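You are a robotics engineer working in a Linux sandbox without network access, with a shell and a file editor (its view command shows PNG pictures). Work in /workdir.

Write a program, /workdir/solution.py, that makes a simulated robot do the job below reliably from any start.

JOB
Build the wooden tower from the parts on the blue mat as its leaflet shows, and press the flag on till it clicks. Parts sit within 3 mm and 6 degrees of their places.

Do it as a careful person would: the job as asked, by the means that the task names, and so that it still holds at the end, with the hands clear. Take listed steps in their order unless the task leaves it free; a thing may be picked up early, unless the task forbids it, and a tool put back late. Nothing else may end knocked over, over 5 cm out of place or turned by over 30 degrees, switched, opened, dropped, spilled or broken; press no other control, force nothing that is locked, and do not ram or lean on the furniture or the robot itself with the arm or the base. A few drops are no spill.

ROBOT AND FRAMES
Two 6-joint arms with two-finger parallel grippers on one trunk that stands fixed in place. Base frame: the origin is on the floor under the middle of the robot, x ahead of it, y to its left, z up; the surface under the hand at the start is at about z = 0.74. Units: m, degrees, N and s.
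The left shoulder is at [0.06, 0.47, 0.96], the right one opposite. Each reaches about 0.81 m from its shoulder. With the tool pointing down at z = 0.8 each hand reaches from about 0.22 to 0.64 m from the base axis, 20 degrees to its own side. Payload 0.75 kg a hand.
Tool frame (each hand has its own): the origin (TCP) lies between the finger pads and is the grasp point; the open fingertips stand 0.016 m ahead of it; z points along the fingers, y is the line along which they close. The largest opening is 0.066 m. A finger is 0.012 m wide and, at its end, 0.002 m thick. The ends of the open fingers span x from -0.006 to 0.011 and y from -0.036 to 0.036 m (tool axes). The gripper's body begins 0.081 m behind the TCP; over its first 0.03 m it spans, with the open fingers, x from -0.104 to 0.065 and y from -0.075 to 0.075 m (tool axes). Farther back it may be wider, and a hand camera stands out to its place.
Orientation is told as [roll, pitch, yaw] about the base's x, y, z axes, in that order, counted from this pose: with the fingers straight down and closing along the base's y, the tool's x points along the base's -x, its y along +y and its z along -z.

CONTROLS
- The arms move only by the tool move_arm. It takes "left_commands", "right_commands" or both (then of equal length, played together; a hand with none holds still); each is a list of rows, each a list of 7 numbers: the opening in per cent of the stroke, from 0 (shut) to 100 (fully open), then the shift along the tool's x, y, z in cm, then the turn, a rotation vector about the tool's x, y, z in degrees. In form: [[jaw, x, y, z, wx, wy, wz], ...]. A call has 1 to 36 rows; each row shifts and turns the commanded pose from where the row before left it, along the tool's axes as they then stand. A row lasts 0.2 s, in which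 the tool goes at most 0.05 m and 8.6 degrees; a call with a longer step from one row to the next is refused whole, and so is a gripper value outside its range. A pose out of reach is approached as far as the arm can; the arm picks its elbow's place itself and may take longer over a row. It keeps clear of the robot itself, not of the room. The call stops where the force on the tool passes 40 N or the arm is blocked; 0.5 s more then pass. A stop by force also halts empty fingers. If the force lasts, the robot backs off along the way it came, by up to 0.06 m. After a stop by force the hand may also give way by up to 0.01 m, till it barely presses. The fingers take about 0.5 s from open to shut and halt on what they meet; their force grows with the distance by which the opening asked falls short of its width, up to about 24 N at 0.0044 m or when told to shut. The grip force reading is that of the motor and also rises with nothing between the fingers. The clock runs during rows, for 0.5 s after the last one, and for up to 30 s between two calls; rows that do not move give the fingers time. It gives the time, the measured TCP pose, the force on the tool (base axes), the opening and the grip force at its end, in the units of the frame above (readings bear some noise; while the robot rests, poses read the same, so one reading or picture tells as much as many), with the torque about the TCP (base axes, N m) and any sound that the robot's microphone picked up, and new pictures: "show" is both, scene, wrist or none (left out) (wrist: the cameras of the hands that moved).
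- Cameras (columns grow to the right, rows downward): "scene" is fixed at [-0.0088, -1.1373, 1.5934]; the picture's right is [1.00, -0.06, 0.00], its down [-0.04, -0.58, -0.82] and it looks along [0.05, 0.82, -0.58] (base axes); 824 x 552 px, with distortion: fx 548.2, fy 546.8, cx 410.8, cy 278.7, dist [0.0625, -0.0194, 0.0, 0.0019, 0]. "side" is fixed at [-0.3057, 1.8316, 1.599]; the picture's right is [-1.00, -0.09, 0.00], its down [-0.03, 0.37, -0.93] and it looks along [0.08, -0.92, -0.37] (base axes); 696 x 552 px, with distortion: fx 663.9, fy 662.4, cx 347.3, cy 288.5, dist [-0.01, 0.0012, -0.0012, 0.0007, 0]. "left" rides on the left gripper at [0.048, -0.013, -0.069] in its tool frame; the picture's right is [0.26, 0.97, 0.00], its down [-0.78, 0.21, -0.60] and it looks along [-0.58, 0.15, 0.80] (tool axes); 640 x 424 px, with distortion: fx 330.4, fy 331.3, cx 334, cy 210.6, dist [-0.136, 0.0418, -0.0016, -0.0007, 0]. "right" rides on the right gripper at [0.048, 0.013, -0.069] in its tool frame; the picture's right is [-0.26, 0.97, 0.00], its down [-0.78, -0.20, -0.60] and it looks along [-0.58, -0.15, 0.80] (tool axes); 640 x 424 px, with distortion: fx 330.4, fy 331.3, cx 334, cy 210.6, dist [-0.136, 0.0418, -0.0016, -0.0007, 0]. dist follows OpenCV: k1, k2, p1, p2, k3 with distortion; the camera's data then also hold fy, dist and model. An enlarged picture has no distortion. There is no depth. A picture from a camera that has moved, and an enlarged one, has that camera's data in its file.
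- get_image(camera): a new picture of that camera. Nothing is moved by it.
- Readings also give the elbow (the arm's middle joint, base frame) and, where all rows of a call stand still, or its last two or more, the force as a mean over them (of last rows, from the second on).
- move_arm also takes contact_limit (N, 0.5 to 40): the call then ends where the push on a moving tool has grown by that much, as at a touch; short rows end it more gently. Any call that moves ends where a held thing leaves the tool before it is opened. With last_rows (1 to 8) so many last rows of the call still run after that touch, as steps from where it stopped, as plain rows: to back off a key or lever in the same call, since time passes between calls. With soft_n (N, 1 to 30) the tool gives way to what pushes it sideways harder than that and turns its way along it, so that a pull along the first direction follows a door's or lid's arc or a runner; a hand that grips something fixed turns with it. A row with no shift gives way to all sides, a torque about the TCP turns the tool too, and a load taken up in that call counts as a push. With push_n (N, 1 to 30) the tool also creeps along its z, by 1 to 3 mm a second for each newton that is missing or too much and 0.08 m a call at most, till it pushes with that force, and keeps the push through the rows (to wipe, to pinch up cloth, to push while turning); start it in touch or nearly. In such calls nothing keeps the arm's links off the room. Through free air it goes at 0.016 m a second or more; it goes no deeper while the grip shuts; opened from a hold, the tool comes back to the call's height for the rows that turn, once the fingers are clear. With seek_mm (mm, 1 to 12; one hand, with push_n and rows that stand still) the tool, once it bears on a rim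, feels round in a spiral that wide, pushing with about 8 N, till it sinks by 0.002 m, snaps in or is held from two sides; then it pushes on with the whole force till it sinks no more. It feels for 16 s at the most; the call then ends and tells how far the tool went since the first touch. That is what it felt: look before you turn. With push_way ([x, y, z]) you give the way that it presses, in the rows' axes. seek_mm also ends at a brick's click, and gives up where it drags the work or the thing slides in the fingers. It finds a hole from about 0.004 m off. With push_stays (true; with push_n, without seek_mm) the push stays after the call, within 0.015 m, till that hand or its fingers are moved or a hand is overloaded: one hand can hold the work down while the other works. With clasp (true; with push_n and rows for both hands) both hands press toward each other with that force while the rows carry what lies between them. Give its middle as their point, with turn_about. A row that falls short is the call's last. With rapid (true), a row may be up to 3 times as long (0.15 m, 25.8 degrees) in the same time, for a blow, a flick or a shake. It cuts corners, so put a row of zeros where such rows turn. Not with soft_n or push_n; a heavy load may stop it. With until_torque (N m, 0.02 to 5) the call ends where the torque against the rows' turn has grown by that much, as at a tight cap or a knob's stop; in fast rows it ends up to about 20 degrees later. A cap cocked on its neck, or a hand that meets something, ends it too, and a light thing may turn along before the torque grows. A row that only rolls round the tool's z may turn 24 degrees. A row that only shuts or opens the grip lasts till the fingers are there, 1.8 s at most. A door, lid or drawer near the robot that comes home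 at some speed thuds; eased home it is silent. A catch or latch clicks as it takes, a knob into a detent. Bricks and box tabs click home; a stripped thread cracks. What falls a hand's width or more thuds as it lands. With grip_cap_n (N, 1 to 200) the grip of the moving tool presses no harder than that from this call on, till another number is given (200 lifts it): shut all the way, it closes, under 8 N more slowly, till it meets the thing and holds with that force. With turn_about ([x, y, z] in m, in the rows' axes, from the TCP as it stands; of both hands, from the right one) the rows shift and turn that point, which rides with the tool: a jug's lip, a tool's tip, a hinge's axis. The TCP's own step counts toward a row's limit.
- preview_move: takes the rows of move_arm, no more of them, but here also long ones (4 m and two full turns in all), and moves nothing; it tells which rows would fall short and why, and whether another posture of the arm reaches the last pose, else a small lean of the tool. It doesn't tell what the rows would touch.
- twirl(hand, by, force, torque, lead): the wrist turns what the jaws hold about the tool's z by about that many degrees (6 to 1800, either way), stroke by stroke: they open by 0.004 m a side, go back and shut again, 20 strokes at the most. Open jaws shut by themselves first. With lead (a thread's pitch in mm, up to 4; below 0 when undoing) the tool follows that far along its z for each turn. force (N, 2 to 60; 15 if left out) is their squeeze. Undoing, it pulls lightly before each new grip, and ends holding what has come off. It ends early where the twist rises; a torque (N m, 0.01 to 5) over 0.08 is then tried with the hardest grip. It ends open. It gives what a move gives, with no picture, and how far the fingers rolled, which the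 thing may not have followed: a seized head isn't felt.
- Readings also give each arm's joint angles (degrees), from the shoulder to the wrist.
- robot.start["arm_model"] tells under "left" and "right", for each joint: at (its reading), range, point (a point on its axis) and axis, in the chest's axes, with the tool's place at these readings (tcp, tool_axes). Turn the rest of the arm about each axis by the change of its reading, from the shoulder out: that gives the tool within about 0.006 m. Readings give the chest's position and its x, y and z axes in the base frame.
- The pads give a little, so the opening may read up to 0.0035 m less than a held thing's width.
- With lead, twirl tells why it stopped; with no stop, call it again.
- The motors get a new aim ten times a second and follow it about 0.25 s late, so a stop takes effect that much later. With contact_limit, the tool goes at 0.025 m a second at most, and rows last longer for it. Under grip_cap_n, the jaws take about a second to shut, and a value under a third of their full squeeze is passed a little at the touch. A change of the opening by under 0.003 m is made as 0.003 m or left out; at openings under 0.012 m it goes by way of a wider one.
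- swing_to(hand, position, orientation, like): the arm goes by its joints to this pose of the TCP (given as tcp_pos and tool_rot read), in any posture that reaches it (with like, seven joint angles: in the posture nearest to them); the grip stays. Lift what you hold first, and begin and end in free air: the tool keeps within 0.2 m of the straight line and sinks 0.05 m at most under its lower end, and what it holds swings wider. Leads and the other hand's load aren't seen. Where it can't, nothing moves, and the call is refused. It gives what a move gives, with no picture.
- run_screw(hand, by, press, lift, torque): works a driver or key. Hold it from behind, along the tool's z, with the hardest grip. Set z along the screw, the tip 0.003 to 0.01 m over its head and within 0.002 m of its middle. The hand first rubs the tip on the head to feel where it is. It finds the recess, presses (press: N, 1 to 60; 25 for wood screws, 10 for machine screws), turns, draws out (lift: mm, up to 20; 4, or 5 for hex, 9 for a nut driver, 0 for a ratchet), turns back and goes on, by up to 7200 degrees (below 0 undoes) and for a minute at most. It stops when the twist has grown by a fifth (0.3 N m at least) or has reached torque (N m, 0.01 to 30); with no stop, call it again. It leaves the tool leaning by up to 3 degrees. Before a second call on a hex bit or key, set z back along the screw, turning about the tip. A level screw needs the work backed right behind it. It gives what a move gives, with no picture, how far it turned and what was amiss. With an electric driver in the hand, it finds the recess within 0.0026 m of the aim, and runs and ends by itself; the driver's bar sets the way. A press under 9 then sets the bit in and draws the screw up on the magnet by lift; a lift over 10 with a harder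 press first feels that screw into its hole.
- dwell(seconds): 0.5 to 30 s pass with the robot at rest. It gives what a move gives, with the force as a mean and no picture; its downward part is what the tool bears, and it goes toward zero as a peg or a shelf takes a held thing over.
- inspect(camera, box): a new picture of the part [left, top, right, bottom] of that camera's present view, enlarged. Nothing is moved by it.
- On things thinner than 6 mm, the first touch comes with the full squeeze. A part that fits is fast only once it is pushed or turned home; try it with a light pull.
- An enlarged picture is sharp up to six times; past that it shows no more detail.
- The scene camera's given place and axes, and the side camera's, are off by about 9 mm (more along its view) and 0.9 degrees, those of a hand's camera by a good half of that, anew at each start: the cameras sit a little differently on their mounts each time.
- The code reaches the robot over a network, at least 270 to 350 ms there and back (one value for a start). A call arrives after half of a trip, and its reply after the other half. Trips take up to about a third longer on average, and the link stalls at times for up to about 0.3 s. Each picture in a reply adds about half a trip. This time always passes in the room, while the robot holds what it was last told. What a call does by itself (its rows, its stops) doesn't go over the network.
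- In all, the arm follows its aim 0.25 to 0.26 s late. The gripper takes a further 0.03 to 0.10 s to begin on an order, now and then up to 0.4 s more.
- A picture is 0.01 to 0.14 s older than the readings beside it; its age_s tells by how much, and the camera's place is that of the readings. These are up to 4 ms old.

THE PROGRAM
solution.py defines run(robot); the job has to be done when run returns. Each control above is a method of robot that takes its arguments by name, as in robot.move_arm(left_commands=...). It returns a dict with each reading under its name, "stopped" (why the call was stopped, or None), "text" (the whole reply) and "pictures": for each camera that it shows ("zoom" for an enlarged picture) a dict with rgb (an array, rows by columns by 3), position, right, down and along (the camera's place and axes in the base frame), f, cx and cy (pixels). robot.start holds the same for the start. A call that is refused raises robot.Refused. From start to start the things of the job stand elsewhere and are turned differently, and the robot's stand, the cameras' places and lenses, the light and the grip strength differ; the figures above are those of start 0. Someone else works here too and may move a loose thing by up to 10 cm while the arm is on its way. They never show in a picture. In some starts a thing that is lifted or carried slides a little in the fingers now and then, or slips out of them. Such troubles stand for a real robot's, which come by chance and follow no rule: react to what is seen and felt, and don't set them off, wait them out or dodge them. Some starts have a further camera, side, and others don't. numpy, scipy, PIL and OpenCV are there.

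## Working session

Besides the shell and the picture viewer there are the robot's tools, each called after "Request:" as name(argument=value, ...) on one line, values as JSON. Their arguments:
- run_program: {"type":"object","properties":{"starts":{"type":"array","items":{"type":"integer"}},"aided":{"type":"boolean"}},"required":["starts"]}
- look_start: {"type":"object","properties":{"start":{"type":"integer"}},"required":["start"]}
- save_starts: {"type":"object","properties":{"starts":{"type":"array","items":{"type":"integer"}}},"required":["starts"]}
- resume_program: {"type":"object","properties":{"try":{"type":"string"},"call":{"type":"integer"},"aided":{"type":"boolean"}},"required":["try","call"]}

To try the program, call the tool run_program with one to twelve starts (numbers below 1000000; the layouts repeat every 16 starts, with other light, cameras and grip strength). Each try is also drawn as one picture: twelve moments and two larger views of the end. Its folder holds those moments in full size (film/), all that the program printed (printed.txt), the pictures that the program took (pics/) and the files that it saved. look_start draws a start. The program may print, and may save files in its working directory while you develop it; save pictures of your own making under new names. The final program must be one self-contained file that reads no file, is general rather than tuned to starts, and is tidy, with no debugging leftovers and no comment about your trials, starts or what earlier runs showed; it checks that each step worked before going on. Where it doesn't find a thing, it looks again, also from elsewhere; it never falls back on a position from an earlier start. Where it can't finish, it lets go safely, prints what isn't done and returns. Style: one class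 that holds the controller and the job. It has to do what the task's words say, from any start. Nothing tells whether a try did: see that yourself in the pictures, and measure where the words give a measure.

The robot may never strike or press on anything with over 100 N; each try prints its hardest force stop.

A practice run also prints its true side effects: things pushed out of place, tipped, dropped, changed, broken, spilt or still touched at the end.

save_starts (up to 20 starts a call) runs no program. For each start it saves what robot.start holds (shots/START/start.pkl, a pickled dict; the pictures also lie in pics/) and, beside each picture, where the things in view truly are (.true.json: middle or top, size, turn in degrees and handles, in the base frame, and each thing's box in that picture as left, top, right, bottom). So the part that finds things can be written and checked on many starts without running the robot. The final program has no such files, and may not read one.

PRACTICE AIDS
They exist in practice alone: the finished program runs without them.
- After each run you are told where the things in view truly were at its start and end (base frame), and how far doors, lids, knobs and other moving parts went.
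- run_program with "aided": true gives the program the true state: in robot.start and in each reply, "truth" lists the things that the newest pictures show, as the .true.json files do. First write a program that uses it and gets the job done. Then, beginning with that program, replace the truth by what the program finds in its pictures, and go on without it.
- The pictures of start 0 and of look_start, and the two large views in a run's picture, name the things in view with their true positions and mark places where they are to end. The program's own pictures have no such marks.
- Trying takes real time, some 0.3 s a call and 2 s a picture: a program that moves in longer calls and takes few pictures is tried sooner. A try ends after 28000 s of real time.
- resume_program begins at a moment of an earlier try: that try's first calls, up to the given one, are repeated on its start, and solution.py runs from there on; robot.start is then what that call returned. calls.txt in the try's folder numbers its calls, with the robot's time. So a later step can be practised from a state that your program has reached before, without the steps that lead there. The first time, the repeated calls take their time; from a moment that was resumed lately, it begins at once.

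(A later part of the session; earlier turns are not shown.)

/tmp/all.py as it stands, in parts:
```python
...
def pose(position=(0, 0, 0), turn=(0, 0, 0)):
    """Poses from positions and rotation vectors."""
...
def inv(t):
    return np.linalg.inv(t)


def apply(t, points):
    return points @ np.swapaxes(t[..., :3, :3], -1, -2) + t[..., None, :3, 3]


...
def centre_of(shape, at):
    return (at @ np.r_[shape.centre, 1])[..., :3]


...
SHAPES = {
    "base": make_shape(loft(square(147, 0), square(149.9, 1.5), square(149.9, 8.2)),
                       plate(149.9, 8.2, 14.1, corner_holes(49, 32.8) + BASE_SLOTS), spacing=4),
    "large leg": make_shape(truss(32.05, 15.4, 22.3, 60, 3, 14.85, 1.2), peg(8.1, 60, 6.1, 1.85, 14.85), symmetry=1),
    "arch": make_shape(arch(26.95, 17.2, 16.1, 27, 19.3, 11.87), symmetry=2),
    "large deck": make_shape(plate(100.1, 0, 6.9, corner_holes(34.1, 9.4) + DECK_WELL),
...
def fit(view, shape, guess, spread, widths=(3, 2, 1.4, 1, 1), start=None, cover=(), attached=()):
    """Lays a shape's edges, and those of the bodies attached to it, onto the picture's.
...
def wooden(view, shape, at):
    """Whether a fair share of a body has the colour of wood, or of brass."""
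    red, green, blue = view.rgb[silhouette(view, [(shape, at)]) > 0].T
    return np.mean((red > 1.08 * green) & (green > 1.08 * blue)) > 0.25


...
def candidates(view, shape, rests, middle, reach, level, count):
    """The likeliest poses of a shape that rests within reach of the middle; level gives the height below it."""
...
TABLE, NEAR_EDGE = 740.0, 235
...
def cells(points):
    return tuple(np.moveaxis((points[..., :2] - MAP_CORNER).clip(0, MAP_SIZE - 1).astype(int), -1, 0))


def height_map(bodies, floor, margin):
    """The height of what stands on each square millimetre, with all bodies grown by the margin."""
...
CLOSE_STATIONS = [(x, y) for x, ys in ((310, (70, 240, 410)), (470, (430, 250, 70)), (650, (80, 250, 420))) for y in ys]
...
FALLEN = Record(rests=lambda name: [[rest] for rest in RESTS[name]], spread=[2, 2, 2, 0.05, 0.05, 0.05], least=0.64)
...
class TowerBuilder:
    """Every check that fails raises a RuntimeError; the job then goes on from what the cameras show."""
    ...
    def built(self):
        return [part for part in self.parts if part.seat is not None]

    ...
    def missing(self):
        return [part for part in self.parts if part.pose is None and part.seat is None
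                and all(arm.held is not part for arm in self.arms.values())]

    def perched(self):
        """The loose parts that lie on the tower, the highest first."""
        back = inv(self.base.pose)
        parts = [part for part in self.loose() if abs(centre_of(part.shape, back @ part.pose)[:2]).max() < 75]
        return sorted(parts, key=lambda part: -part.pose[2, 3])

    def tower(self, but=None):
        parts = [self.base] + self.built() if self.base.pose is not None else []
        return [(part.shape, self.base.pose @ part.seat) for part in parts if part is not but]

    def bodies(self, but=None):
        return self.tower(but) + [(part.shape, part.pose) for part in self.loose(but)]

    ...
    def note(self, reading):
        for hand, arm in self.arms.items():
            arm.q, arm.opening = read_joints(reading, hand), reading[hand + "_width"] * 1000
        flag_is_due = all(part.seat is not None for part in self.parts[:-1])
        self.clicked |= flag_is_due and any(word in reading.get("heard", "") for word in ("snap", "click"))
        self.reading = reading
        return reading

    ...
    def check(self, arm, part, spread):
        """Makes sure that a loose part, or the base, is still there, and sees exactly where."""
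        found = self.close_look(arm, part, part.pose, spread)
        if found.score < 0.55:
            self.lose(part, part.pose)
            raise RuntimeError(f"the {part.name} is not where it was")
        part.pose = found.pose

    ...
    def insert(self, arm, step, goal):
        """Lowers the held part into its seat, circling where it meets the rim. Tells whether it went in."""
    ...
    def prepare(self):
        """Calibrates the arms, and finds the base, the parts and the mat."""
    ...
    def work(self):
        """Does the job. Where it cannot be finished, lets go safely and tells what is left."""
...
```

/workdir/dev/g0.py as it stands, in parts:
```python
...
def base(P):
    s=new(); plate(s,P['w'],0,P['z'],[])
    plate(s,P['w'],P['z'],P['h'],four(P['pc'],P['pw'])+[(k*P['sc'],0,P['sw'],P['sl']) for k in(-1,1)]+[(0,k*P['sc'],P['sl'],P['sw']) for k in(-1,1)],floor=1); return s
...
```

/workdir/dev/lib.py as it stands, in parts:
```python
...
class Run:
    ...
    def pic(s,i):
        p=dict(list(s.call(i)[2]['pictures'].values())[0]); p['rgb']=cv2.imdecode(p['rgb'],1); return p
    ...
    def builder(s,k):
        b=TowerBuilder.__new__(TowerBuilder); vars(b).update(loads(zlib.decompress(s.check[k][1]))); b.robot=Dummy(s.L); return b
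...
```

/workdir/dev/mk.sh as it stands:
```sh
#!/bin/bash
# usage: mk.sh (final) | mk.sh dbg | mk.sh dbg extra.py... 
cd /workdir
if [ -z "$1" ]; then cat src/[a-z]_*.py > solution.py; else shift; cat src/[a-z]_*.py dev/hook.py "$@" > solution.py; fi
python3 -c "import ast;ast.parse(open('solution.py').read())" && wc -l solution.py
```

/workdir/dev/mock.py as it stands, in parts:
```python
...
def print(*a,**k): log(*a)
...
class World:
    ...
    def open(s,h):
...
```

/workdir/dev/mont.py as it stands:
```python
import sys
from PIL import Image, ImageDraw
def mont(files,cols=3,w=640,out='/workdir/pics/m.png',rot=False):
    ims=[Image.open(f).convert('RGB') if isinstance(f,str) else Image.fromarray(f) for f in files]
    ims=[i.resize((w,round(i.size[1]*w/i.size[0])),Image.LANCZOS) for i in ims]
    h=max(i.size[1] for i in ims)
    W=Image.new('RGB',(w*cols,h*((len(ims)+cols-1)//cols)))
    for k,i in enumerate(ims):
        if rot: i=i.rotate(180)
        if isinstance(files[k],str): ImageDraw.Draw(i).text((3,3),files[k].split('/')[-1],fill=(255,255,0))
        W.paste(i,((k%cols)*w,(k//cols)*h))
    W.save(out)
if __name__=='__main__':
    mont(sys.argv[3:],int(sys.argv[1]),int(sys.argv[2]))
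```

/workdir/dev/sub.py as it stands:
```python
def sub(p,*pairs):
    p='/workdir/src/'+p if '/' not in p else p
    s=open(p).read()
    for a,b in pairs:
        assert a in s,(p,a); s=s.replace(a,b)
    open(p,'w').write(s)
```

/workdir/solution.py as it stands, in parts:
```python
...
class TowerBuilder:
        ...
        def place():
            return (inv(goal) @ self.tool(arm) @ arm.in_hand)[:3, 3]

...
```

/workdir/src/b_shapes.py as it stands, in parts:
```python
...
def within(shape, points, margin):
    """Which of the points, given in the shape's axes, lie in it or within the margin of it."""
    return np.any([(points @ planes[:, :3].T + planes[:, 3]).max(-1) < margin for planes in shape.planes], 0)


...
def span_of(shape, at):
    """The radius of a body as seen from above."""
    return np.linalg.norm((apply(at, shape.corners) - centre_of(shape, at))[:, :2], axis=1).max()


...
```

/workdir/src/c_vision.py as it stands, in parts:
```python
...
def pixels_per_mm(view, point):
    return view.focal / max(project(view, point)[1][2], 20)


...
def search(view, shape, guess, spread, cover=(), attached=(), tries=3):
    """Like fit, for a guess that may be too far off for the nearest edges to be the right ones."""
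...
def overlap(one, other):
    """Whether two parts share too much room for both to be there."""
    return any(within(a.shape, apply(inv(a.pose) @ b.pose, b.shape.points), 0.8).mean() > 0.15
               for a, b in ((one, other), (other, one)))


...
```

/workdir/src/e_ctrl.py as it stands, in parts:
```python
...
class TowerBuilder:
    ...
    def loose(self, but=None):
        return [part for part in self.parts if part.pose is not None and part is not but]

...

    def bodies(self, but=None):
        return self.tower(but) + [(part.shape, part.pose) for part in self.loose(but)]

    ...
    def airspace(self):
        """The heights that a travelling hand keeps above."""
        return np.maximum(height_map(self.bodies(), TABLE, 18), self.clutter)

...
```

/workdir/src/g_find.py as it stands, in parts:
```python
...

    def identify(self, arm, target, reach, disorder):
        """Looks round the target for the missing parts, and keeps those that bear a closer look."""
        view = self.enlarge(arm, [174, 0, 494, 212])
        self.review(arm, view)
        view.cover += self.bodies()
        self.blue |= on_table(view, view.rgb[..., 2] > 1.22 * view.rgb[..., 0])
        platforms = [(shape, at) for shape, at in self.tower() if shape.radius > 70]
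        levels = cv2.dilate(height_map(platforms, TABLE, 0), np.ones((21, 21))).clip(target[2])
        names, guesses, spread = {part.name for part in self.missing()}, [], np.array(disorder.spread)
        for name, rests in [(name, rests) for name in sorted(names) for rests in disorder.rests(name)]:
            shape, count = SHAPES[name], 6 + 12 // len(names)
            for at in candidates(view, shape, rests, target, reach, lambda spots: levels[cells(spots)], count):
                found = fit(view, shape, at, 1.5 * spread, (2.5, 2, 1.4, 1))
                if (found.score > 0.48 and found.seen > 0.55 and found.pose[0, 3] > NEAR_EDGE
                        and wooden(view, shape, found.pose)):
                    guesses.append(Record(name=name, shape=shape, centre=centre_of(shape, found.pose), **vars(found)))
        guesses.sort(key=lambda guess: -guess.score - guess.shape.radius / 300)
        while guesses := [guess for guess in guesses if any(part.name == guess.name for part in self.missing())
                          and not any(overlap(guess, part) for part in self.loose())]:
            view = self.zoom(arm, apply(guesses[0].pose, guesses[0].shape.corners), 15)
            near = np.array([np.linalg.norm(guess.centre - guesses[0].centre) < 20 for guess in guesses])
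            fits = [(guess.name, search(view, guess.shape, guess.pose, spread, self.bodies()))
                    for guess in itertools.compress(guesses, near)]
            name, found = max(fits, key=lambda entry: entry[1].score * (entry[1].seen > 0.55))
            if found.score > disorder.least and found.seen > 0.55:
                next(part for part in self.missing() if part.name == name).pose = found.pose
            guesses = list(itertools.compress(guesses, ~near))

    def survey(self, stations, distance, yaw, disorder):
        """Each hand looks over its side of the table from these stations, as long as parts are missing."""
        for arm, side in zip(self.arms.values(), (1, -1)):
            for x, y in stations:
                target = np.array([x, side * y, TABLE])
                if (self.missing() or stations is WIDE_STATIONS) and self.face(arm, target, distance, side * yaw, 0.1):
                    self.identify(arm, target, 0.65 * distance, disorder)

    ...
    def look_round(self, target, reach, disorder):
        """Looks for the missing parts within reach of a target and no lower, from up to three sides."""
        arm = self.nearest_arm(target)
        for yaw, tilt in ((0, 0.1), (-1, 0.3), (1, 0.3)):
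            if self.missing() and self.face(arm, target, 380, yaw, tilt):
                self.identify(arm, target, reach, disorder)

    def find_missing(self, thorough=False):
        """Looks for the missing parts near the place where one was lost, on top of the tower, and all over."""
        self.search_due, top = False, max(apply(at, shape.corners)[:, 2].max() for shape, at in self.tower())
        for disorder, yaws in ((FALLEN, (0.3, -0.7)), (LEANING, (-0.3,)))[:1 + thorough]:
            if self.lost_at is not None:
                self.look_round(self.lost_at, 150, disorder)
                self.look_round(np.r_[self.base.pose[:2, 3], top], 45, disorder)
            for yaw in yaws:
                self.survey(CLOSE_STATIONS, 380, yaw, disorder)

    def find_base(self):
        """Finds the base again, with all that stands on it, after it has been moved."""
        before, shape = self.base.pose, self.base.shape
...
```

```bash
cd /workdir; sed -n 1,24p src/f_look.py; grep -n -A12 "^def rate" src/c_vision.py; for s in 105 112 110; do echo == $s; grep -n "CHECKPOINT.*missing \['\|RAISE\|find_missing" runs/032_start$s/ev.txt | cut -c1-120 | tail -12; done; sed -n 60,90p dev/lib.py
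```

```text
    # ------------------------------------------------------------ looking

    def view(self, arm, picture):
        tool = self.tool(arm)
        return make_view(picture, tool @ arm.mount, fingers_at(tool, arm.opening))

    def snapshot(self, arm):
        return self.robot.get_image(camera=arm.hand)["pictures"][arm.hand]

    def enlarge(self, arm, box):
        return self.view(arm, self.robot.inspect(camera=arm.hand, box=[round(v) for v in box])["pictures"]["zoom"])

    def zoom(self, arm, points, margin):
        """An enlarged view that holds the points and a margin round them."""
        lens = self.robot.start["pictures"][arm.hand]
        size, local = np.array(lens["rgb"].shape[1::-1]), apply(inv(self.tool(arm) @ arm.mount), points)
        rays = np.concatenate([(local[:, :2] + pad) / local[:, 2:].clip(20) for pad in (-margin, margin)])
        rays = rays.clip(-1.1, 1.1)
        bend = np.polyval([*lens["dist"][1::-1], 1], (rays ** 2).sum(1, keepdims=True))
        pixels = (rays * bend * lens["f"] + [lens["cx"], lens["cy"]]).clip(0, size)
        half = size / 2 * max(*np.ptp(pixels, axis=0) / size, 1 / 6)
        middle = np.clip((pixels.min(0) + pixels.max(0)) / 2, half, size - half)
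        return self.enlarge(arm, np.r_[middle - half, middle + half])

175:def rate(view, edges, shifts, slack, motion=np.eye(4)):
176-    """A quick score of edge points that are moved by a pose and then by each of many small shifts."""
177-    if not len(edges.points):
178-        return np.zeros(len(shifts))
179-    some = np.linspace(0, len(edges.points) - 1, min(90, len(edges.points))).astype(int)
180-    pixels, local = project(view, apply(motion, edges.points[some] + [0 * edges.along[some], edges.along[some]]))
181-    run = pixels[1] - pixels[0]
182-    layer = np.round(np.arctan2(-run[:, 0], run[:, 1]) * 8 / np.pi).astype(np.int32) % 8
183-    x, y, z = local[0].T[:, None].astype("f4") + (shifts @ view.camera[:3, :3]).T[..., None].astype("f4")
184-    column, row = ((v / z * float(view.focal) + float(mid + 1.5)).astype(np.int32).clip(0, int(size) + 1)
185-                   for v, mid, size in zip((x, y), view.middle, view.size))
186-    layers = edge_likeness(view, slack)
187-    return layers.take((layer * layers.shape[1] + row) * layers.shape[2] + column).mean(1)
== 105
353:452 1468s CHECKPOINT 17 built 2 missing ['large leg']
358:457 1491s CHECKPOINT 18 built 2 missing ['large leg']
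410:498 1583s  RAISE RuntimeError('the large leg does not go in')
411:498 1583s CHECKPOINT 19 built 2 missing ['large leg']
421:506 1600s CHECKPOINT 20 built 2 missing ['large leg']
426:511 1622s CHECKPOINT 21 built 2 missing ['large leg']
478:551 1714s  RAISE RuntimeError('the large leg does not go in')
479:551 1714s CHECKPOINT 22 built 2 missing ['large leg']
489:559 1731s CHECKPOINT 23 built 2 missing ['large leg']
494:564 1753s CHECKPOINT 24 built 2 missing ['large leg']
519:583 1810s CHECKPOINT 25 built 3 missing ['large leg']
520:583 1810s find_missing
== 112
8:78 189s find_missing
358:355 849s  RAISE RuntimeError('dropped')
359:355 849s CHECKPOINT 18 built 7 missing ['arch']
360:355 849s find_missing
531:496 1222s  RAISE RuntimeError('dropped')
532:496 1222s CHECKPOINT 28 built 12 missing ['small leg']
533:496 1222s find_missing
534:584 1736s CHECKPOINT 29 built 12 missing ['small leg']
539:590 1772s CHECKPOINT 30 built 12 missing ['small leg']
540:590 1772s find_missing
== 110
336:341 738s CHECKPOINT 15 built 7 missing ['arch']
337:341 738s find_missing
344:351 779s CHECKPOINT 18 built 7 missing ['arch']
345:351 779s find_missing
358:397 949s   RAISE RuntimeError('the arch is not where it was')
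359:397 949s CHECKPOINT 21 built 7 missing ['arch']
360:397 949s find_missing
374:437 1086s   RAISE RuntimeError('the arch is not where it was')
375:437 1086s CHECKPOINT 24 built 7 missing ['arch']
376:437 1086s find_missing
384:546 1437s CHECKPOINT 27 built 7 missing ['arch']
385:546 1437s find_missing
    class Refused(Exception): pass
    def __init__(s,L,stop=10**9): s.L=L; s.start=L[0][2]; s.i=0; s.stop=stop
    def __getattr__(s,name):
        def call(**kw):
            s.i+=1
            if s.i>=s.stop: raise Halt
            assert s.L[s.i][0]==name,(s.i,name,s.L[s.i][0]); return s.L[s.i][2]
        return call
def calibrated(run):
    L=load(run); b=TowerBuilder(Replay(L))
    for a in b.arms.values(): b.anchor(a); a.parked=False
    b.calibrate(); return b,L
def scatter(x,y,c=None,xl=None,yl=None,title='',W=440,H=330,size=None):
    x,y=np.asarray(x,float),np.asarray(y,float); xl=xl or (x.min(),x.max()); yl=yl or (y.min(),y.max()); im=np.full((H,W,3),255,'u1')
    f=lambda a,b:(int((a-xl[0])/(xl[1]-xl[0])*(W-1)),int((yl[1]-b)/(yl[1]-yl[0])*(H-1)))
    def ticks(l):
        s=10**np.floor(np.log10((l[1]-l[0])/3)); s*=[1,2,5][int(((l[1]-l[0])/s>8))+int((l[1]-l[0])/s>16)]; return np.arange(np.ceil(l[0]/s),l[1]/s)*s
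    for t in ticks(xl): cv2.line(im,f(t,yl[0]),f(t,yl[1]),(215,)*3); cv2.putText(im,'%g'%round(t,3),(f(t,0)[0],H-4),0,.35,(0,0,0))
    for t in ticks(yl): cv2.line(im,f(xl[0],t),f(xl[1],t),(215,)*3); cv2.putText(im,'%g'%round(t,3),(2,f(0,t)[1]),0,.35,(0,0,0))
    for k,(a,b) in enumerate(zip(x,y)): cv2.circle(im,f(a,b),2 if size is None else int(size[k]),[(0,0,220),(220,0,0),(0,150,0),(0,0,0)][int(c[k]) if c is not None else 0],-1)
    cv2.putText(im,title,(40,14),0,.45,(0,0,0)); return im
```

```bash
cd /workdir; grep -n "CHECKPOINT.*missing \['" runs/032_start105/ev.txt | head -3 | cut -c1-100; cat > /tmp/t3.py <<'E'
exec(open('/workdir/dev/lib.py').read())
run,ck,npic=sys.argv[1],int(sys.argv[2]),int(sys.argv[3])
R=Run(run); b=R.builder(ck); i0=R.check[ck][0]
name=b.missing()[0].name; shape=SHAPES[name]
tw=lambda:[centre_of(s,a) for s,a in b.bodies() if s is shape]
last=None; n=0
for i in range(i0-3,len(R.L)):
    nm,kw,r=R.L[i]
    if 'left_tcp_pos' in r: b.note(r)
    if i>i0 and nm=='inspect' and kw['box']==[174,0,494,212]:
        key=name.split()[0]; 
        tr=[np.array(t['centre'])*1000 for t in r['truth'] if all(w in t['name'] for w in name.split())]
        tr=[t for t in tr if min(np.linalg.norm(t-c) for c in tw()+[np.zeros(3)])>4.5]
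        arm=b.arms[kw['camera']]
        for variant in (0,1):
            view=b.view(arm,R.pic(i))
            platforms=[(s,at) for s,at in b.tower() if s.radius>70]
            view.cover+=[body for body in b.bodies() if not (variant and any(body[0] is p[0] for p in platforms))]
            levels=cv2.dilate(height_map(platforms,TABLE,0),np.ones((21,21)))
            G=[]; spread=np.array(FALLEN.spread); t0=time.time()
            for rests in FALLEN.rests(name):
                for at in candidates(view,shape,rests,b.lost_at,150,lambda s:levels[cells(s)],18):
                    f=fit(view,shape,at,1.5*spread,(2.5,2,1.4,1),cover=platforms*variant)
                    if f.score>0.4 and f.seen>0.4: G.append((round(f.score,2),round(f.seen,2),int(min([np.linalg.norm(centre_of(shape,f.pose)-t) for t in tr]+[999])),int(wooden(view,shape,f.pose))))
            G.sort(reverse=True); print(run,i,variant,len(tr),'%.0fs'%(time.time()-t0),[tuple(map(float,g)) for g in G[:5]],flush=True)
        n+=1
        if n>=npic: break
E
nproc; (PAR=1 python3 /tmp/t3.py 32.111 25 3 > /tmp/o1 2>&1 & PAR=1 python3 /tmp/t3.py 32.112 28 3 > /tmp/o2 2>&1 & wait); cat /tmp/o1 /tmp/o2 | cut -c1-200
```

```text
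160:210 487s CHECKPOINT 9 built 1 missing ['large leg']
164:303 1109s CHECKPOINT 10 built 1 missing ['large leg']
169:309 1139s CHECKPOINT 11 built 1 missing ['large leg']
2
32.111 490 0 1 6s []
32.111 490 1 1 7s [(0.55, 1.0, 10.0, 1.0), (0.53, 0.97, 18.0, 1.0), (0.49, 1.0, 16.0, 1.0), (0.48, 0.98, 20.0, 1.0), (0.47, 0.85, 28.0, 1.0)]
32.111 492 0 1 7s [(0.5, 0.5, 201.0, 0.0)]
32.111 492 1 1 7s [(0.5, 0.5, 201.0, 0.0)]
32.111 494 0 1 7s [(0.53, 0.43, 188.0, 0.0), (0.45, 0.48, 188.0, 0.0), (0.42, 0.65, 172.0, 0.0), (0.4, 0.64, 182.0, 0.0)]
32.111 494 1 1 7s [(0.53, 0.43, 188.0, 0.0), (0.45, 0.48, 188.0, 0.0), (0.42, 0.65, 172.0, 0.0), (0.4, 0.64, 182.0, 0.0)]
32.112 498 0 1 7s []
32.112 498 1 1 7s [(0.65, 0.77, 2.0, 1.0), (0.46, 0.82, 4.0, 1.0), (0.42, 0.77, 8.0, 1.0)]
32.112 500 0 1 7s []
32.112 500 1 1 7s [(0.4, 0.53, 100.0, 1.0)]
32.112 502 0 1 7s [(0.4, 0.99, 154.0, 1.0)]
32.112 502 1 1 6s [(0.4, 0.99, 154.0, 1.0)]
```

```bash
cd /workdir; grep -n -A4 "^def centre_of\|^def span_of\|^def grounded" src/*.py | head -30; cat dev/resume.py; cat > /tmp/e1.py <<'E'
import sys; sys.path.insert(0,'/workdir/dev')
from sub import sub
sub('src/g_find.py',
('''        view.cover += self.bodies()
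        self.blue''','''        view.cover += [(shape, at) for shape, at in self.bodies() if top_of(shape, at) > target[2] + 1]
        self.blue'''),
('''        platforms = [(shape, at) for shape, at in self.tower() if shape.radius > 70]
        levels = cv2.dilate(height_map(platforms, TABLE, 0), np.ones((21, 21))).clip(target[2])
''','''        levels = cv2.dilate(height_map(self.platforms(), TABLE, 0), np.ones((21, 21))).clip(target[2])
'''),
('''        """Looks for the missing parts near the place where one was lost, on top of the tower, and all over."""
        self.search_due, top = False, max(apply(at, shape.corners)[:, 2].max() for shape, at in self.tower())
''','''        """Looks for the missing parts near the place where one was lost, on each floor of the tower, and all over."""
        summit, self.search_due = max(top_of(*body) for body in self.tower()), False
        floors = {summit: 45, **{top_of(shape, at): 0.7 * shape.radius for shape, at in self.platforms()}}
'''),
('''                self.look_round(np.r_[self.base.pose[:2, 3], top], 45, disorder)
''','''                for height, reach in floors.items():
                    self.look_round(np.r_[self.base.pose[:2, 3], height], reach, disorder)
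'''))
sub('src/e_ctrl.py',
('''    def bodies(self, but=None):''','''    def platforms(self):
        """The parts of the tower that are wide enough for others to lie on."""
        return [(shape, at) for shape, at in self.tower() if shape.radius > 70]

    def bodies(self, but=None):'''),
('''        """The heights that a travelling hand keeps above."""
        return np.maximum(height_map(self.bodies(), TABLE, 18), self.clutter)''',
'''        """The heights that a travelling hand keeps above. Any loose part may have been moved into its way."""
        tallest = max((top_of(part.shape, part.pose) - part.pose[2, 3] for part in self.loose()), default=0)
        return np.maximum(height_map(self.bodies(), TABLE + tallest + 5, 18), self.clutter)'''))
E
grep -n "corners)\[:, 2\]" src/*.py
```

```text
src/b_shapes.py:127:def grounded(shape, at):
src/b_shapes.py-128-    """A pose that is turned like the given one, with the centre over the origin and the lowest corner level with it."""
src/b_shapes.py-129-    return pose(-np.r_[centre_of(shape, at)[:2], apply(at, shape.corners)[:, 2].min()]) @ at
src/b_shapes.py-130-
src/b_shapes.py-131-
--
src/b_shapes.py:155:def centre_of(shape, at):
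src/b_shapes.py-156-    return (at @ np.r_[shape.centre, 1])[..., :3]
src/b_shapes.py-157-
src/b_shapes.py-158-
src/b_shapes.py:159:def span_of(shape, at):
src/b_shapes.py-160-    """The radius of a body as seen from above."""
src/b_shapes.py-161-    return np.linalg.norm((apply(at, shape.corners) - centre_of(shape, at))[:, :2], axis=1).max()
src/b_shapes.py-162-
src/b_shapes.py-163-
# resume.py RUN CHECKPOINT [extra.py] : builds solution.py for resume_program
exec(open('/workdir/dev/lib.py').read())
R=Run(sys.argv[1]); n,st=R.check[int(sys.argv[2])]
src=R
if R.first: pics=pickle.loads(base64.b64decode([l for l in open(R.dir+'/solution.py') if l.startswith("RESUME='")][0].split("'")[1]))[2]
else: pics={h:{**p,'rgb':np.zeros((424,640,0),'u1')} for h,p in R.L[0][2]['pictures'].items() if h in HANDS}
open('/tmp/resume.py','w').write("\nRESUME='%s'\n"%base64.b64encode(pickle.dumps((n,st,pics))).decode())
os.system('/workdir/dev/mk.sh dbg /tmp/resume.py '+' '.join(sys.argv[3:])); print('try',os.path.basename(R.dir),'call',n)
src/b_shapes.py:129:    return pose(-np.r_[centre_of(shape, at)[:2], apply(at, shape.corners)[:, 2].min()]) @ at
src/g_find.py:90:        self.search_due, top = False, max(apply(at, shape.corners)[:, 2].max() for shape, at in self.tower())
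src/h_plan.py:81:                room, sunk = self.room(part, 2), max(0, TABLE - apply(part.pose, part.shape.corners)[:, 2].min())
```

```bash
cd /workdir; python3 - <<'E'
s=open('/tmp/e1.py').read()
a=s.index('        tallest = max(('); b=s.index("'''))",a)
s=s[:a]+"        return np.maximum(height_map(self.bodies(), TABLE + TALLEST_PART + 5, 18), self.clutter)"+s[b:]
s+='''
sub('src/e_ctrl.py',('HARDEST_PRESS = 31\\n','HARDEST_PRESS = 31\\nTALLEST_PART = 66\\n'))
sub('src/b_shapes.py',('def span_of(shape, at):','def top_of(shape, at):\\n    return apply(at, shape.corners)[:, 2].max()\\n\\n\\ndef span_of(shape, at):'))
'''
exec(s)
E
dev/mk.sh; awk 'length>120' solution.py; diff keep/solution_v8.py solution.py; cat > /tmp/t4.py <<'E'
exec(open('/workdir/dev/lib.py').read())
# run ck first_pic npic names
run,ck,p0,npic=sys.argv[1],int(sys.argv[2]),int(sys.argv[3]),int(sys.argv[4])
R=Run(run); b=R.builder(ck); i0=R.check[ck][0]
names=sys.argv[5].split(',') if len(sys.argv)>5 else [b.missing()[0].name]
n=0
for i in range(i0-3,len(R.L)):
    nm,kw,r=R.L[i]
    if 'left_tcp_pos' in r: b.note(r)
    if i>i0 and nm=='inspect' and kw['box']==[174,0,494,212]:
        n+=1
        if n<=p0: continue
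        arm=b.arms[kw['camera']]
        for name in names:
          shape=SHAPES[name]; tw=[centre_of(s,a) for s,a in b.bodies() if s is shape]
          tr=[np.array(t['centre'])*1000 for t in r['truth'] if all(w in t['name'] for w in name.split())]
          tr=[t for t in tr if min(np.linalg.norm(t-c) for c in tw+[np.zeros(3)])>4.5]
          summit=max(top_of(*x) for x in b.tower()); floors={summit:45,**{top_of(s,a):.7*s.radius for s,a in b.platforms()}}
          for h,reach in floors.items():
            target=np.r_[b.base.pose[:2,3],h]
            view=b.view(arm,R.pic(i)); view.cover+=[(s,a) for s,a in b.bodies() if top_of(s,a)>h+1]
            levels=cv2.dilate(height_map(b.platforms(),TABLE,0),np.ones((21,21))).clip(h)
            G=[]; spread=np.array(FALLEN.spread); t0=time.time()
            for rests in FALLEN.rests(name):
                for at in candidates(view,shape,rests,target,reach,lambda s:levels[cells(s)],18):
                    f=fit(view,shape,at,1.5*spread,(2.5,2,1.4,1))
                    if f.score>0.48 and f.seen>0.4 and wooden(view,shape,f.pose): G.append((round(f.score,2),round(f.seen,2),int(min([np.linalg.norm(centre_of(shape,f.pose)-t) for t in tr]+[999]))))
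            G.sort(reverse=True)
            if G or len(names)==1: print(run,i,name,int(h),len(tr),'%.0fs'%(time.time()-t0),[tuple(map(float,g)) for g in G[:3]],flush=True)
        if n>=p0+npic: break
E
(PAR=1 python3 /tmp/t4.py 32.111 25 3 3 > /tmp/o1 2>&1;  PAR=1 python3 /tmp/t4.py 32.105 9 0 5 >> /tmp/o1 2>&1 ) & (PAR=1 python3 /tmp/t4.py 32.112 28 3 3 > /tmp/o2 2>&1); wait; cat /tmp/o1 /tmp/o2 | cut -c1-200
```

```text
1872 solution.py
290a291,294
> def top_of(shape, at):
>     return apply(at, shape.corners)[:, 2].max()
> 
> 
782a787
> TALLEST_PART = 66
876a882,885
>     def platforms(self):
>         """The parts of the tower that are wide enough for others to lie on."""
>         return [(shape, at) for shape, at in self.tower() if shape.radius > 70]
> 
888,889c897,898
<         """The heights that a travelling hand keeps above."""
<         return np.maximum(height_map(self.bodies(), TABLE, 18), self.clutter)
---
>         """The heights that a travelling hand keeps above. Any loose part may have been moved into its way."""
>         return np.maximum(height_map(self.bodies(), TABLE + TALLEST_PART + 5, 18), self.clutter)
1210c1219
<         view.cover += self.bodies()
---
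>         view.cover += [(shape, at) for shape, at in self.bodies() if top_of(shape, at) > target[2] + 1]
1212,1213c1221
<         platforms = [(shape, at) for shape, at in self.tower() if shape.radius > 70]
<         levels = cv2.dilate(height_map(platforms, TABLE, 0), np.ones((21, 21))).clip(target[2])
---
>         levels = cv2.dilate(height_map(self.platforms(), TABLE, 0), np.ones((21, 21))).clip(target[2])
1253,1254c1261,1263
<         """Looks for the missing parts near the place where one was lost, on top of the tower, and all over."""
<         self.search_due, top = False, max(apply(at, shape.corners)[:, 2].max() for shape, at in self.tower())
---
>         """Looks for the missing parts near the place where one was lost, on each floor of the tower, and all over."""
>         summit, self.search_due = max(top_of(*body) for body in self.tower()), False
>         floors = {summit: 45, **{top_of(shape, at): 0.7 * shape.radius for shape, at in self.platforms()}}
1258c1267,1268
<                 self.look_round(np.r_[self.base.pose[:2, 3], top], 45, disorder)
---
>                 for height, reach in floors.items():
>                     self.look_round(np.r_[self.base.pose[:2, 3], height], reach, disorder)
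32.111 496 small leg 867 1 2s [(0.5, 1.0, 43.0)]
32.111 496 small leg 754 1 2s []
32.111 496 small leg 819 1 2s [(0.62, 1.0, 1.0)]
32.111 498 small leg 867 1 2s []
32.111 498 small leg 754 1 2s []
32.111 498 small leg 819 1 2s [(0.57, 1.0, 14.0), (0.56, 1.0, 20.0), (0.54, 1.0, 19.0)]
32.111 501 small leg 867 1 2s []
32.111 501 small leg 754 1 2s []
32.111 501 small leg 819 1 2s [(0.67, 1.0, 2.0), (0.55, 1.0, 8.0)]
32.105 213 large leg 814 1 2s []
32.105 213 large leg 754 1 4s [(0.63, 1.0, 2.0), (0.54, 1.0, 15.0), (0.53, 1.0, 12.0)]
32.105 216 large leg 814 1 2s []
32.105 216 large leg 754 1 4s [(0.78, 1.0, 2.0), (0.5, 1.0, 21.0), (0.5, 1.0, 13.0)]
32.105 218 large leg 814 1 1s []
32.105 218 large leg 754 1 4s [(0.77, 1.0, 3.0), (0.49, 1.0, 21.0)]
32.105 221 large leg 814 1 2s []
32.105 221 large leg 754 1 3s [(0.56, 1.0, 0.0), (0.55, 0.99, 26.0), (0.52, 1.0, 19.0)]
32.105 223 large leg 814 1 3s []
32.105 223 large leg 754 1 4s [(0.76, 1.0, 1.0)]
32.112 504 small leg 867 1 2s [(0.56, 1.0, 66.0)]
32.112 504 small leg 754 1 2s []
32.112 504 small leg 819 1 2s [(0.64, 0.86, 2.0), (0.56, 0.89, 5.0), (0.55, 0.8, 5.0)]
32.112 506 small leg 867 1 2s []
32.112 506 small leg 754 1 2s []
32.112 506 small leg 819 1 2s [(0.62, 0.68, 1.0)]
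32.112 508 small leg 867 1 2s []
32.112 508 small leg 754 1 2s []
32.112 508 small leg 819 1 2s [(0.59, 1.0, 1.0), (0.54, 1.0, 3.0)]
```

```bash
cd /workdir
(PAR=1 python3 /tmp/t4.py 32.111 25 3 3 "arch,small deck,wide shaft,middle shaft,narrow shaft,cabin,dome,flag" > /tmp/o1 2>&1 ) & (PAR=1 python3 /tmp/t4.py 32.105 9 1 3 "arch,small leg,small deck,wide shaft,cabin,dome,flag" > /tmp/o2 2>&1); wait; cat /tmp/o1 /tmp/o2 | cut -c1-130 | head -50
cat > dev/x_stop.py <<'E'

def main(robot):
    b=TowerBuilder(robot); b.prepare(); b.prepare=None; n=len(b.built()); adv=b.advance
    b.advance=lambda: (len(b.built())<=n+STOP_MORE or b.missing() or b.perched() or b.audit_due) and adv()
    b.work()
STOP_MORE=0
E
python3 dev/resume.py 32.111 25 dev/x_stop.py
```

```text
32.111 496 arch 867 0 1s [(0.63, 1.0, 999.0), (0.57, 1.0, 999.0), (0.5, 1.0, 999.0)]
32.111 496 arch 754 0 1s [(0.58, 1.0, 999.0), (0.58, 0.72, 999.0), (0.57, 0.99, 999.0)]
32.111 496 arch 819 0 1s [(0.69, 1.0, 999.0), (0.67, 1.0, 999.0), (0.62, 1.0, 999.0)]
32.111 496 small deck 867 1 1s [(0.53, 1.0, 286.0), (0.53, 1.0, 268.0)]
32.111 496 small deck 754 1 2s [(0.54, 0.53, 242.0), (0.5, 0.99, 225.0)]
32.111 496 small deck 819 1 1s [(0.51, 0.55, 242.0), (0.5, 0.93, 269.0), (0.48, 1.0, 302.0)]
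32.111 496 wide shaft 754 0 1s [(0.53, 1.0, 999.0)]
32.111 496 wide shaft 819 0 1s [(0.48, 1.0, 999.0)]
32.111 496 middle shaft 754 0 1s [(0.48, 1.0, 999.0)]
32.111 496 middle shaft 819 0 1s [(0.52, 1.0, 999.0)]
32.111 496 narrow shaft 819 0 1s [(0.51, 1.0, 999.0), (0.49, 1.0, 999.0)]
32.111 496 cabin 867 0 1s [(0.53, 1.0, 999.0), (0.52, 1.0, 999.0), (0.51, 1.0, 999.0)]
32.111 496 cabin 754 0 1s [(0.64, 0.56, 999.0), (0.57, 0.48, 999.0), (0.55, 0.99, 999.0)]
32.111 496 cabin 819 0 1s [(0.62, 0.71, 999.0), (0.59, 1.0, 999.0), (0.58, 0.82, 999.0)]
32.111 496 dome 867 0 1s [(0.61, 1.0, 999.0), (0.6, 1.0, 999.0), (0.58, 1.0, 999.0)]
32.111 496 dome 754 0 1s [(0.72, 0.53, 999.0), (0.7, 0.74, 999.0), (0.57, 1.0, 999.0)]
32.111 496 dome 819 0 1s [(0.62, 1.0, 999.0), (0.61, 1.0, 999.0), (0.56, 1.0, 999.0)]
32.111 496 flag 867 0 2s [(0.54, 1.0, 999.0), (0.51, 1.0, 999.0), (0.5, 1.0, 999.0)]
32.111 496 flag 754 0 2s [(0.49, 0.72, 999.0), (0.49, 0.7, 999.0)]
32.111 496 flag 819 0 2s [(0.51, 1.0, 999.0), (0.5, 1.0, 999.0), (0.5, 1.0, 999.0)]
32.111 498 arch 867 0 1s [(0.57, 1.0, 999.0), (0.53, 1.0, 999.0), (0.5, 1.0, 999.0)]
32.111 498 arch 754 0 1s [(0.82, 0.45, 999.0), (0.73, 0.43, 999.0), (0.6, 1.0, 999.0)]
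32.111 498 arch 819 0 1s [(0.55, 0.88, 999.0), (0.53, 1.0, 999.0), (0.53, 0.92, 999.0)]
32.111 498 small deck 754 1 2s [(0.5, 0.8, 257.0)]
32.111 498 wide shaft 754 0 1s [(0.52, 1.0, 999.0), (0.52, 0.76, 999.0)]
32.111 498 middle shaft 819 0 1s [(0.49, 1.0, 999.0)]
32.111 498 cabin 867 0 1s [(0.56, 1.0, 999.0), (0.54, 1.0, 999.0), (0.51, 1.0, 999.0)]
32.111 498 cabin 754 0 1s [(0.5, 0.77, 999.0), (0.5, 0.73, 999.0), (0.49, 0.59, 999.0)]
32.111 498 cabin 819 0 1s [(0.56, 0.51, 999.0), (0.52, 1.0, 999.0), (0.51, 0.88, 999.0)]
32.111 498 dome 867 0 1s [(0.6, 1.0, 999.0), (0.58, 1.0, 999.0), (0.57, 1.0, 999.0)]
32.111 498 dome 754 0 1s [(0.56, 0.46, 999.0), (0.49, 0.94, 999.0), (0.49, 0.54, 999.0)]
32.111 498 dome 819 0 1s [(0.7, 0.43, 999.0), (0.53, 1.0, 999.0), (0.53, 1.0, 999.0)]
32.111 498 flag 867 0 2s [(0.59, 1.0, 999.0), (0.57, 1.0, 999.0), (0.56, 1.0, 999.0)]
32.111 498 flag 754 0 2s [(0.52, 0.79, 999.0), (0.52, 0.66, 999.0)]
32.111 498 flag 819 0 2s [(0.53, 1.0, 999.0), (0.52, 0.64, 999.0), (0.51, 1.0, 999.0)]
32.111 501 arch 867 0 1s [(0.48, 1.0, 999.0)]
32.111 501 arch 754 0 1s [(0.55, 1.0, 999.0), (0.54, 1.0, 999.0), (0.52, 1.0, 999.0)]
32.111 501 arch 819 0 1s [(0.51, 1.0, 999.0), (0.5, 1.0, 999.0)]
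32.111 501 small deck 819 1 1s [(0.49, 1.0, 232.0)]
32.111 501 narrow shaft 819 0 1s [(0.5, 1.0, 999.0)]
32.111 501 cabin 867 0 1s [(0.56, 1.0, 999.0), (0.55, 1.0, 999.0), (0.52, 1.0, 999.0)]
32.111 501 cabin 754 0 1s [(0.57, 1.0, 999.0), (0.52, 0.86, 999.0), (0.51, 1.0, 999.0)]
32.111 501 cabin 819 0 1s [(0.6, 1.0, 999.0), (0.57, 0.88, 999.0), (0.55, 1.0, 999.0)]
32.111 501 dome 867 0 1s [(0.64, 1.0, 999.0), (0.63, 1.0, 999.0), (0.63, 1.0, 999.0)]
32.111 501 dome 754 0 1s [(0.82, 0.56, 999.0), (0.66, 0.68, 999.0), (0.61, 0.91, 999.0)]
32.111 501 dome 819 0 1s [(0.68, 0.7, 999.0), (0.64, 0.89, 999.0), (0.6, 1.0, 999.0)]
32.111 501 flag 867 0 2s [(0.55, 1.0, 999.0), (0.55, 1.0, 999.0), (0.55, 1.0, 999.0)]
32.111 501 flag 754 0 2s [(0.54, 0.54, 999.0), (0.53, 0.98, 999.0), (0.49, 0.59, 999.0)]
32.111 501 flag 819 0 2s [(0.55, 1.0, 999.0), (0.53, 1.0, 999.0), (0.52, 1.0, 999.0)]
32.105 216 arch 754 1 2s [(0.71, 1.0, 94.0), (0.57, 0.58, 106.0), (0.54, 1.0, 204.0)]
1982 solution.py
try 032_start111 call 487
```

```bash
cd /workdir; cat > /tmp/e2.py <<'E'
import sys; sys.path.insert(0,'/workdir/dev')
from sub import sub
sub('src/g_find.py',
('''        """Looks for the missing parts near the place where one was lost, on each floor of the tower, and all over."""''',
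 '''        """Looks for the missing parts near the place where one was lost, all over, and on each floor of the tower."""'''),
('''                for height, reach in floors.items():
                    self.look_round(np.r_[self.base.pose[:2, 3], height], reach, disorder)
            for yaw in yaws:
                self.survey(CLOSE_STATIONS, 380, yaw, disorder)
''','''            for yaw in yaws:
                self.survey(CLOSE_STATIONS, 380, yaw, disorder)
            for height in sorted(floors):
                self.look_round(np.r_[self.base.pose[:2, 3], height], floors[height], disorder)
'''),
('''                          and not any(overlap(guess, part) for part in self.loose())]:''',
 '''                          and not any(overlap((guess.shape, guess.pose), body) for body in self.bodies())]:'''))
sub('src/c_vision.py',
('''    """Whether two parts share too much room for both to be there."""
    return any(within(a.shape, apply(inv(a.pose) @ b.pose, b.shape.points), 0.8).mean() > 0.15
               for a, b in ((one, other), (other, one)))''',
'''    """Whether two bodies share too much room for both to be there."""
    return any(within(shape, apply(inv(at) @ inner_at, inner.points), 0.8).mean() > 0.15
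               for (shape, at), (inner, inner_at) in ((one, other), (other, one)))'''))
E
python3 /tmp/e2.py; grep -n "overlap(" src/*.py; grep -n -A8 "^def within" src/*.py; grep -n "points" src/b_shapes.py | head; cat > /tmp/t5.py <<'E'
exec(open('/workdir/dev/lib.py').read())
run,ck=sys.argv[1],int(sys.argv[2]); R=Run(run); b=R.builder(ck)
for i in map(int,sys.argv[3].split(',')):
  for j in range(i-4,i):
    if 'left_tcp_pos' in R.L[j][2]: b.note(R.L[j][2])
  arm=b.arms[R.L[i][1]['camera']]
  for name in sys.argv[4].split(','):
    shape=SHAPES[name]; out=[]
    for h,reach in {top_of(s,a):.7*s.radius for s,a in b.platforms()}.items():
        target=np.r_[b.base.pose[:2,3],h]
        view=b.view(arm,R.pic(i)); view.cover+=[(s,a) for s,a in b.bodies() if top_of(s,a)>h+1]
        levels=cv2.dilate(height_map(b.platforms(),TABLE,0),np.ones((21,21))).clip(h); G=[]
        for rests in FALLEN.rests(name):
            for at in candidates(view,shape,rests,target,reach,lambda s:levels[cells(s)],5):
                f=search(b.view(arm,R.pic(i)),shape,at,np.array(FALLEN.spread),b.bodies())
                if f.seen>0.55: G.append((round(float(f.score),2),round(float(f.seen),2),int(any(overlap((shape,f.pose),x) for x in b.bodies()))))
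        G.sort(reverse=True); out.append((int(h),G[:2]))
    print(i,'%.1f px/mm'%pixels_per_mm(view,target),name,out,flush=True)
E
(PAR=1 timeout 400 python3 /tmp/t5.py 32.111 25 499 "small leg,arch,cabin,dome,flag" > /tmp/o1 2>&1 ) & (PAR=1 timeout 400 python3 /tmp/t5.py 32.111 25 583 "small leg,arch,cabin,dome,flag" > /tmp/o2 2>&1); wait; cat /tmp/o1 /tmp/o2 | cut -c1-170
```

```text
src/c_vision.py:243:def overlap(one, other):
src/g_find.py:59:                          and not any(overlap((guess.shape, guess.pose), body) for body in self.bodies())]:
src/b_shapes.py:150:def within(shape, points, margin):
src/b_shapes.py-151-    """Which of the points, given in the shape's axes, lie in it or within the margin of it."""
src/b_shapes.py-152-    return np.any([(points @ planes[:, :3].T + planes[:, 3]).max(-1) < margin for planes in shape.planes], 0)
src/b_shapes.py-153-
src/b_shapes.py-154-
src/b_shapes.py-155-def centre_of(shape, at):
src/b_shapes.py-156-    return (at @ np.r_[shape.centre, 1])[..., :3]
src/b_shapes.py-157-
src/b_shapes.py-158-
120:    return Record(points=start[edge] + share * (end - start)[edge], along=unit(end - start)[edge],
150:def within(shape, points, margin):
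151:    """Which of the points, given in the shape's axes, lie in it or within the margin of it."""
152:    return np.any([(points @ planes[:, :3].T + planes[:, 3]).max(-1) < margin for planes in shape.planes], 0)
499 4.3 px/mm small leg [(754, [(0.31, 0.55, 1), (0.28, 0.86, 0)]), (819, [(0.79, 1.0, 0), (0.54, 1.0, 0)])]
499 4.3 px/mm arch [(754, [(0.55, 0.66, 0), (0.47, 1.0, 0)]), (819, [(0.57, 0.55, 0), (0.48, 0.98, 0)])]
499 4.3 px/mm cabin [(754, [(0.46, 0.55, 1), (0.43, 0.86, 0)]), (819, [(0.55, 0.95, 1), (0.54, 0.87, 0)])]
499 4.3 px/mm dome [(754, [(0.56, 0.59, 1), (0.48, 1.0, 0)]), (819, [(0.61, 0.94, 0), (0.6, 0.95, 0)])]
499 4.3 px/mm flag [(754, [(0.49, 0.58, 0), (0.49, 0.56, 0)]), (819, [(0.49, 1.0, 0), (0.48, 0.95, 0)])]
583 2.1 px/mm small leg [(754, [(0.73, 1.0, 0), (0.46, 0.97, 0)]), (819, [(0.72, 1.0, 0), (0.48, 1.0, 0)])]
583 2.1 px/mm arch [(754, [(0.48, 1.0, 0), (0.46, 0.6, 0)]), (819, [(0.48, 0.74, 0), (0.48, 0.69, 1)])]
583 2.1 px/mm cabin [(754, [(0.53, 0.98, 0), (0.49, 1.0, 0)]), (819, [(0.57, 0.87, 0), (0.51, 0.97, 1)])]
583 2.1 px/mm dome [(754, [(0.55, 1.0, 0), (0.54, 1.0, 0)]), (819, [(0.63, 1.0, 0), (0.61, 1.0, 0)])]
583 2.1 px/mm flag [(754, [(0.58, 0.96, 1), (0.53, 1.0, 0)]), (819, [(0.63, 1.0, 0), (0.58, 1.0, 0)])]
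```

```bash
cd /workdir; cat > /tmp/e3.py <<'E'
import sys; sys.path.insert(0,'/workdir/dev')
from sub import sub
sub('src/g_find.py',
('''        while guesses := [guess for guess in guesses if any(part.name == guess.name for part in self.missing())
                          and not any(overlap((guess.shape, guess.pose), body) for body in self.bodies())]:''',
 '''        while guesses := list(filter(self.plausible, guesses)):'''),
('''    def identify(self''','''    def plausible(self, guess):
        """Whether such a part is missing, and neither a loose part nor a built one of its kind has that place."""
        rivals = [(part.shape, part.pose) for part in self.loose()]
        rivals += [(shape, at) for shape, at in self.tower() if shape is guess.shape]
        return (any(part.name == guess.name for part in self.missing())
                and not any(overlap((guess.shape, guess.pose), rival) for rival in rivals))

    def identify(self'''))
E
python3 /tmp/e3.py; dev/mk.sh; awk 'length>120' solution.py; sed -n '/def find_missing/,/def find_base/p' solution.py; cat > dev/x_stop.py <<'E'

def main(robot):
    b=TowerBuilder(robot); b.prepare(); n=len(b.built()); adv=b.advance; sv=b.survey
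    b.survey=lambda *a: None
    b.advance=lambda: bool(len(b.built())<=n+STOP_MORE or b.missing() or b.perched() or b.audit_due) and adv()
    b.work()
STOP_MORE=0
E
python3 dev/resume.py 32.111 25 dev/x_stop.py
```

```text
1878 solution.py
    def find_missing(self, thorough=False):
        """Looks for the missing parts near the place where one was lost, all over, and on each floor of the tower."""
        summit, self.search_due = max(top_of(*body) for body in self.tower()), False
        floors = {summit: 45, **{top_of(shape, at): 0.7 * shape.radius for shape, at in self.platforms()}}
        for disorder, yaws in ((FALLEN, (0.3, -0.7)), (LEANING, (-0.3,)))[:1 + thorough]:
            if self.lost_at is not None:
                self.look_round(self.lost_at, 150, disorder)
            for yaw in yaws:
                self.survey(CLOSE_STATIONS, 380, yaw, disorder)
            for height in sorted(floors):
                self.look_round(np.r_[self.base.pose[:2, 3], height], floors[height], disorder)

    def find_base(self):
1989 solution.py
try 032_start111 call 487
```

Request:
resume_program(try="032_start111", call=487, aided=true)

```text
start 111: the program ran to its end; ended at 1149 s after 1 calls; force stops 0; side effects: none; picture: runs/033_start111/film.png
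truly, at the start (base frame, m): tower base middle [0.549, -0.047, 0.747], turned -86.0 degrees; large tower leg middle [0.596, 0.078, 0.773], turned -86.0 degrees; large tower leg middle [0.656, 0.079, 0.773], turned -2.0 degrees; large tower leg middle [0.477, 0.109, 0.773], turned -82.0 degrees; large tower leg middle [0.613, 0.164, 0.773], turned 177.0 degrees; tower arch middle [0.309, -0.06, 0.762], turned -107.0 degrees; tower arch middle [0.663, -0.101, 0.762], turned 103.0 degrees; tower arch middle [0.388, 0.191, 0.762], turned -53.0 degrees; tower arch middle [0.544, 0.135, 0.762], turned 96.0 degrees; large tower deck middle [0.614, -0.238, 0.746], turned 75.0 degrees; small tower leg middle [0.484, 0.223, 0.766], turned -77.0 degrees; small tower leg middle [0.313, 0.126, 0.766], turned -10.0 degrees; small tower leg middle [0.428, -0.118, 0.766], turned 45.0 degrees; small tower leg middle [0.376, -0.069, 0.766], turned 74.0 degrees; small tower deck middle [0.439, -0.219, 0.746], turned -88.0 degrees; wide tower shaft middle [0.4, 0.061, 0.765], turned -75.0 degrees
truly, at the end (base frame, m): tower base middle [0.36, -0.004, 0.747], turned -92.0 degrees; large tower leg middle [0.403, -0.05, 0.781], turned -92.0 degrees; large tower leg middle [0.406, 0.038, 0.781], turned -2.0 degrees; large tower leg middle [0.315, -0.047, 0.781], turned 178.0 degrees; large tower leg middle [0.318, 0.041, 0.781], turned 88.0 degrees; tower arch middle [0.359, -0.064, 0.769], turned 178.0 degrees; tower arch middle [0.42, -0.006, 0.769], turned -93.0 degrees; tower arch middle [0.362, 0.056, 0.769], turned 178.0 degrees; tower arch middle [0.3, -0.002, 0.769], turned -92.0 degrees; large tower deck middle [0.361, -0.005, 0.814], turned 88.0 degrees; small tower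 leg middle [0.384, -0.03, 0.841], turned -92.0 degrees; small tower leg middle [0.338, -0.024, 0.846], turned 177.0 degrees; small tower leg middle [0.385, 0.018, 0.841], turned -2.0 degrees; small tower leg middle [0.338, 0.02, 0.841], turned 89.0 degrees; small tower deck middle [0.439, -0.219, 0.746], turned -88.0 degrees; wide tower shaft middle [0.45, 0.171, 0.765], turned -170.0 degrees
Stopped: Can't get local object 'main.<locals>.<lambda>'
Not in the tower: small leg, small deck, wide shaft, middle shaft, narrow shaft, cabin, dome, flag
real 3 s, 2 calls
```

```bash
cd /workdir; cat > dev/x_stop.py <<'E'

def main(robot):
    b=TowerBuilder(robot); b.prepare(); n=len(b.built()); adv=TowerBuilder.advance
    TowerBuilder.survey=lambda *a: None
    TowerBuilder.advance=lambda s: bool(len(s.built())<=n+STOP_MORE or s.missing() or s.perched() or s.audit_due) and adv(s)
    b.work()
STOP_MORE=0
E
python3 dev/resume.py 32.111 25 dev/x_stop.py
```

```text
1989 solution.py
try 032_start111 call 487
```

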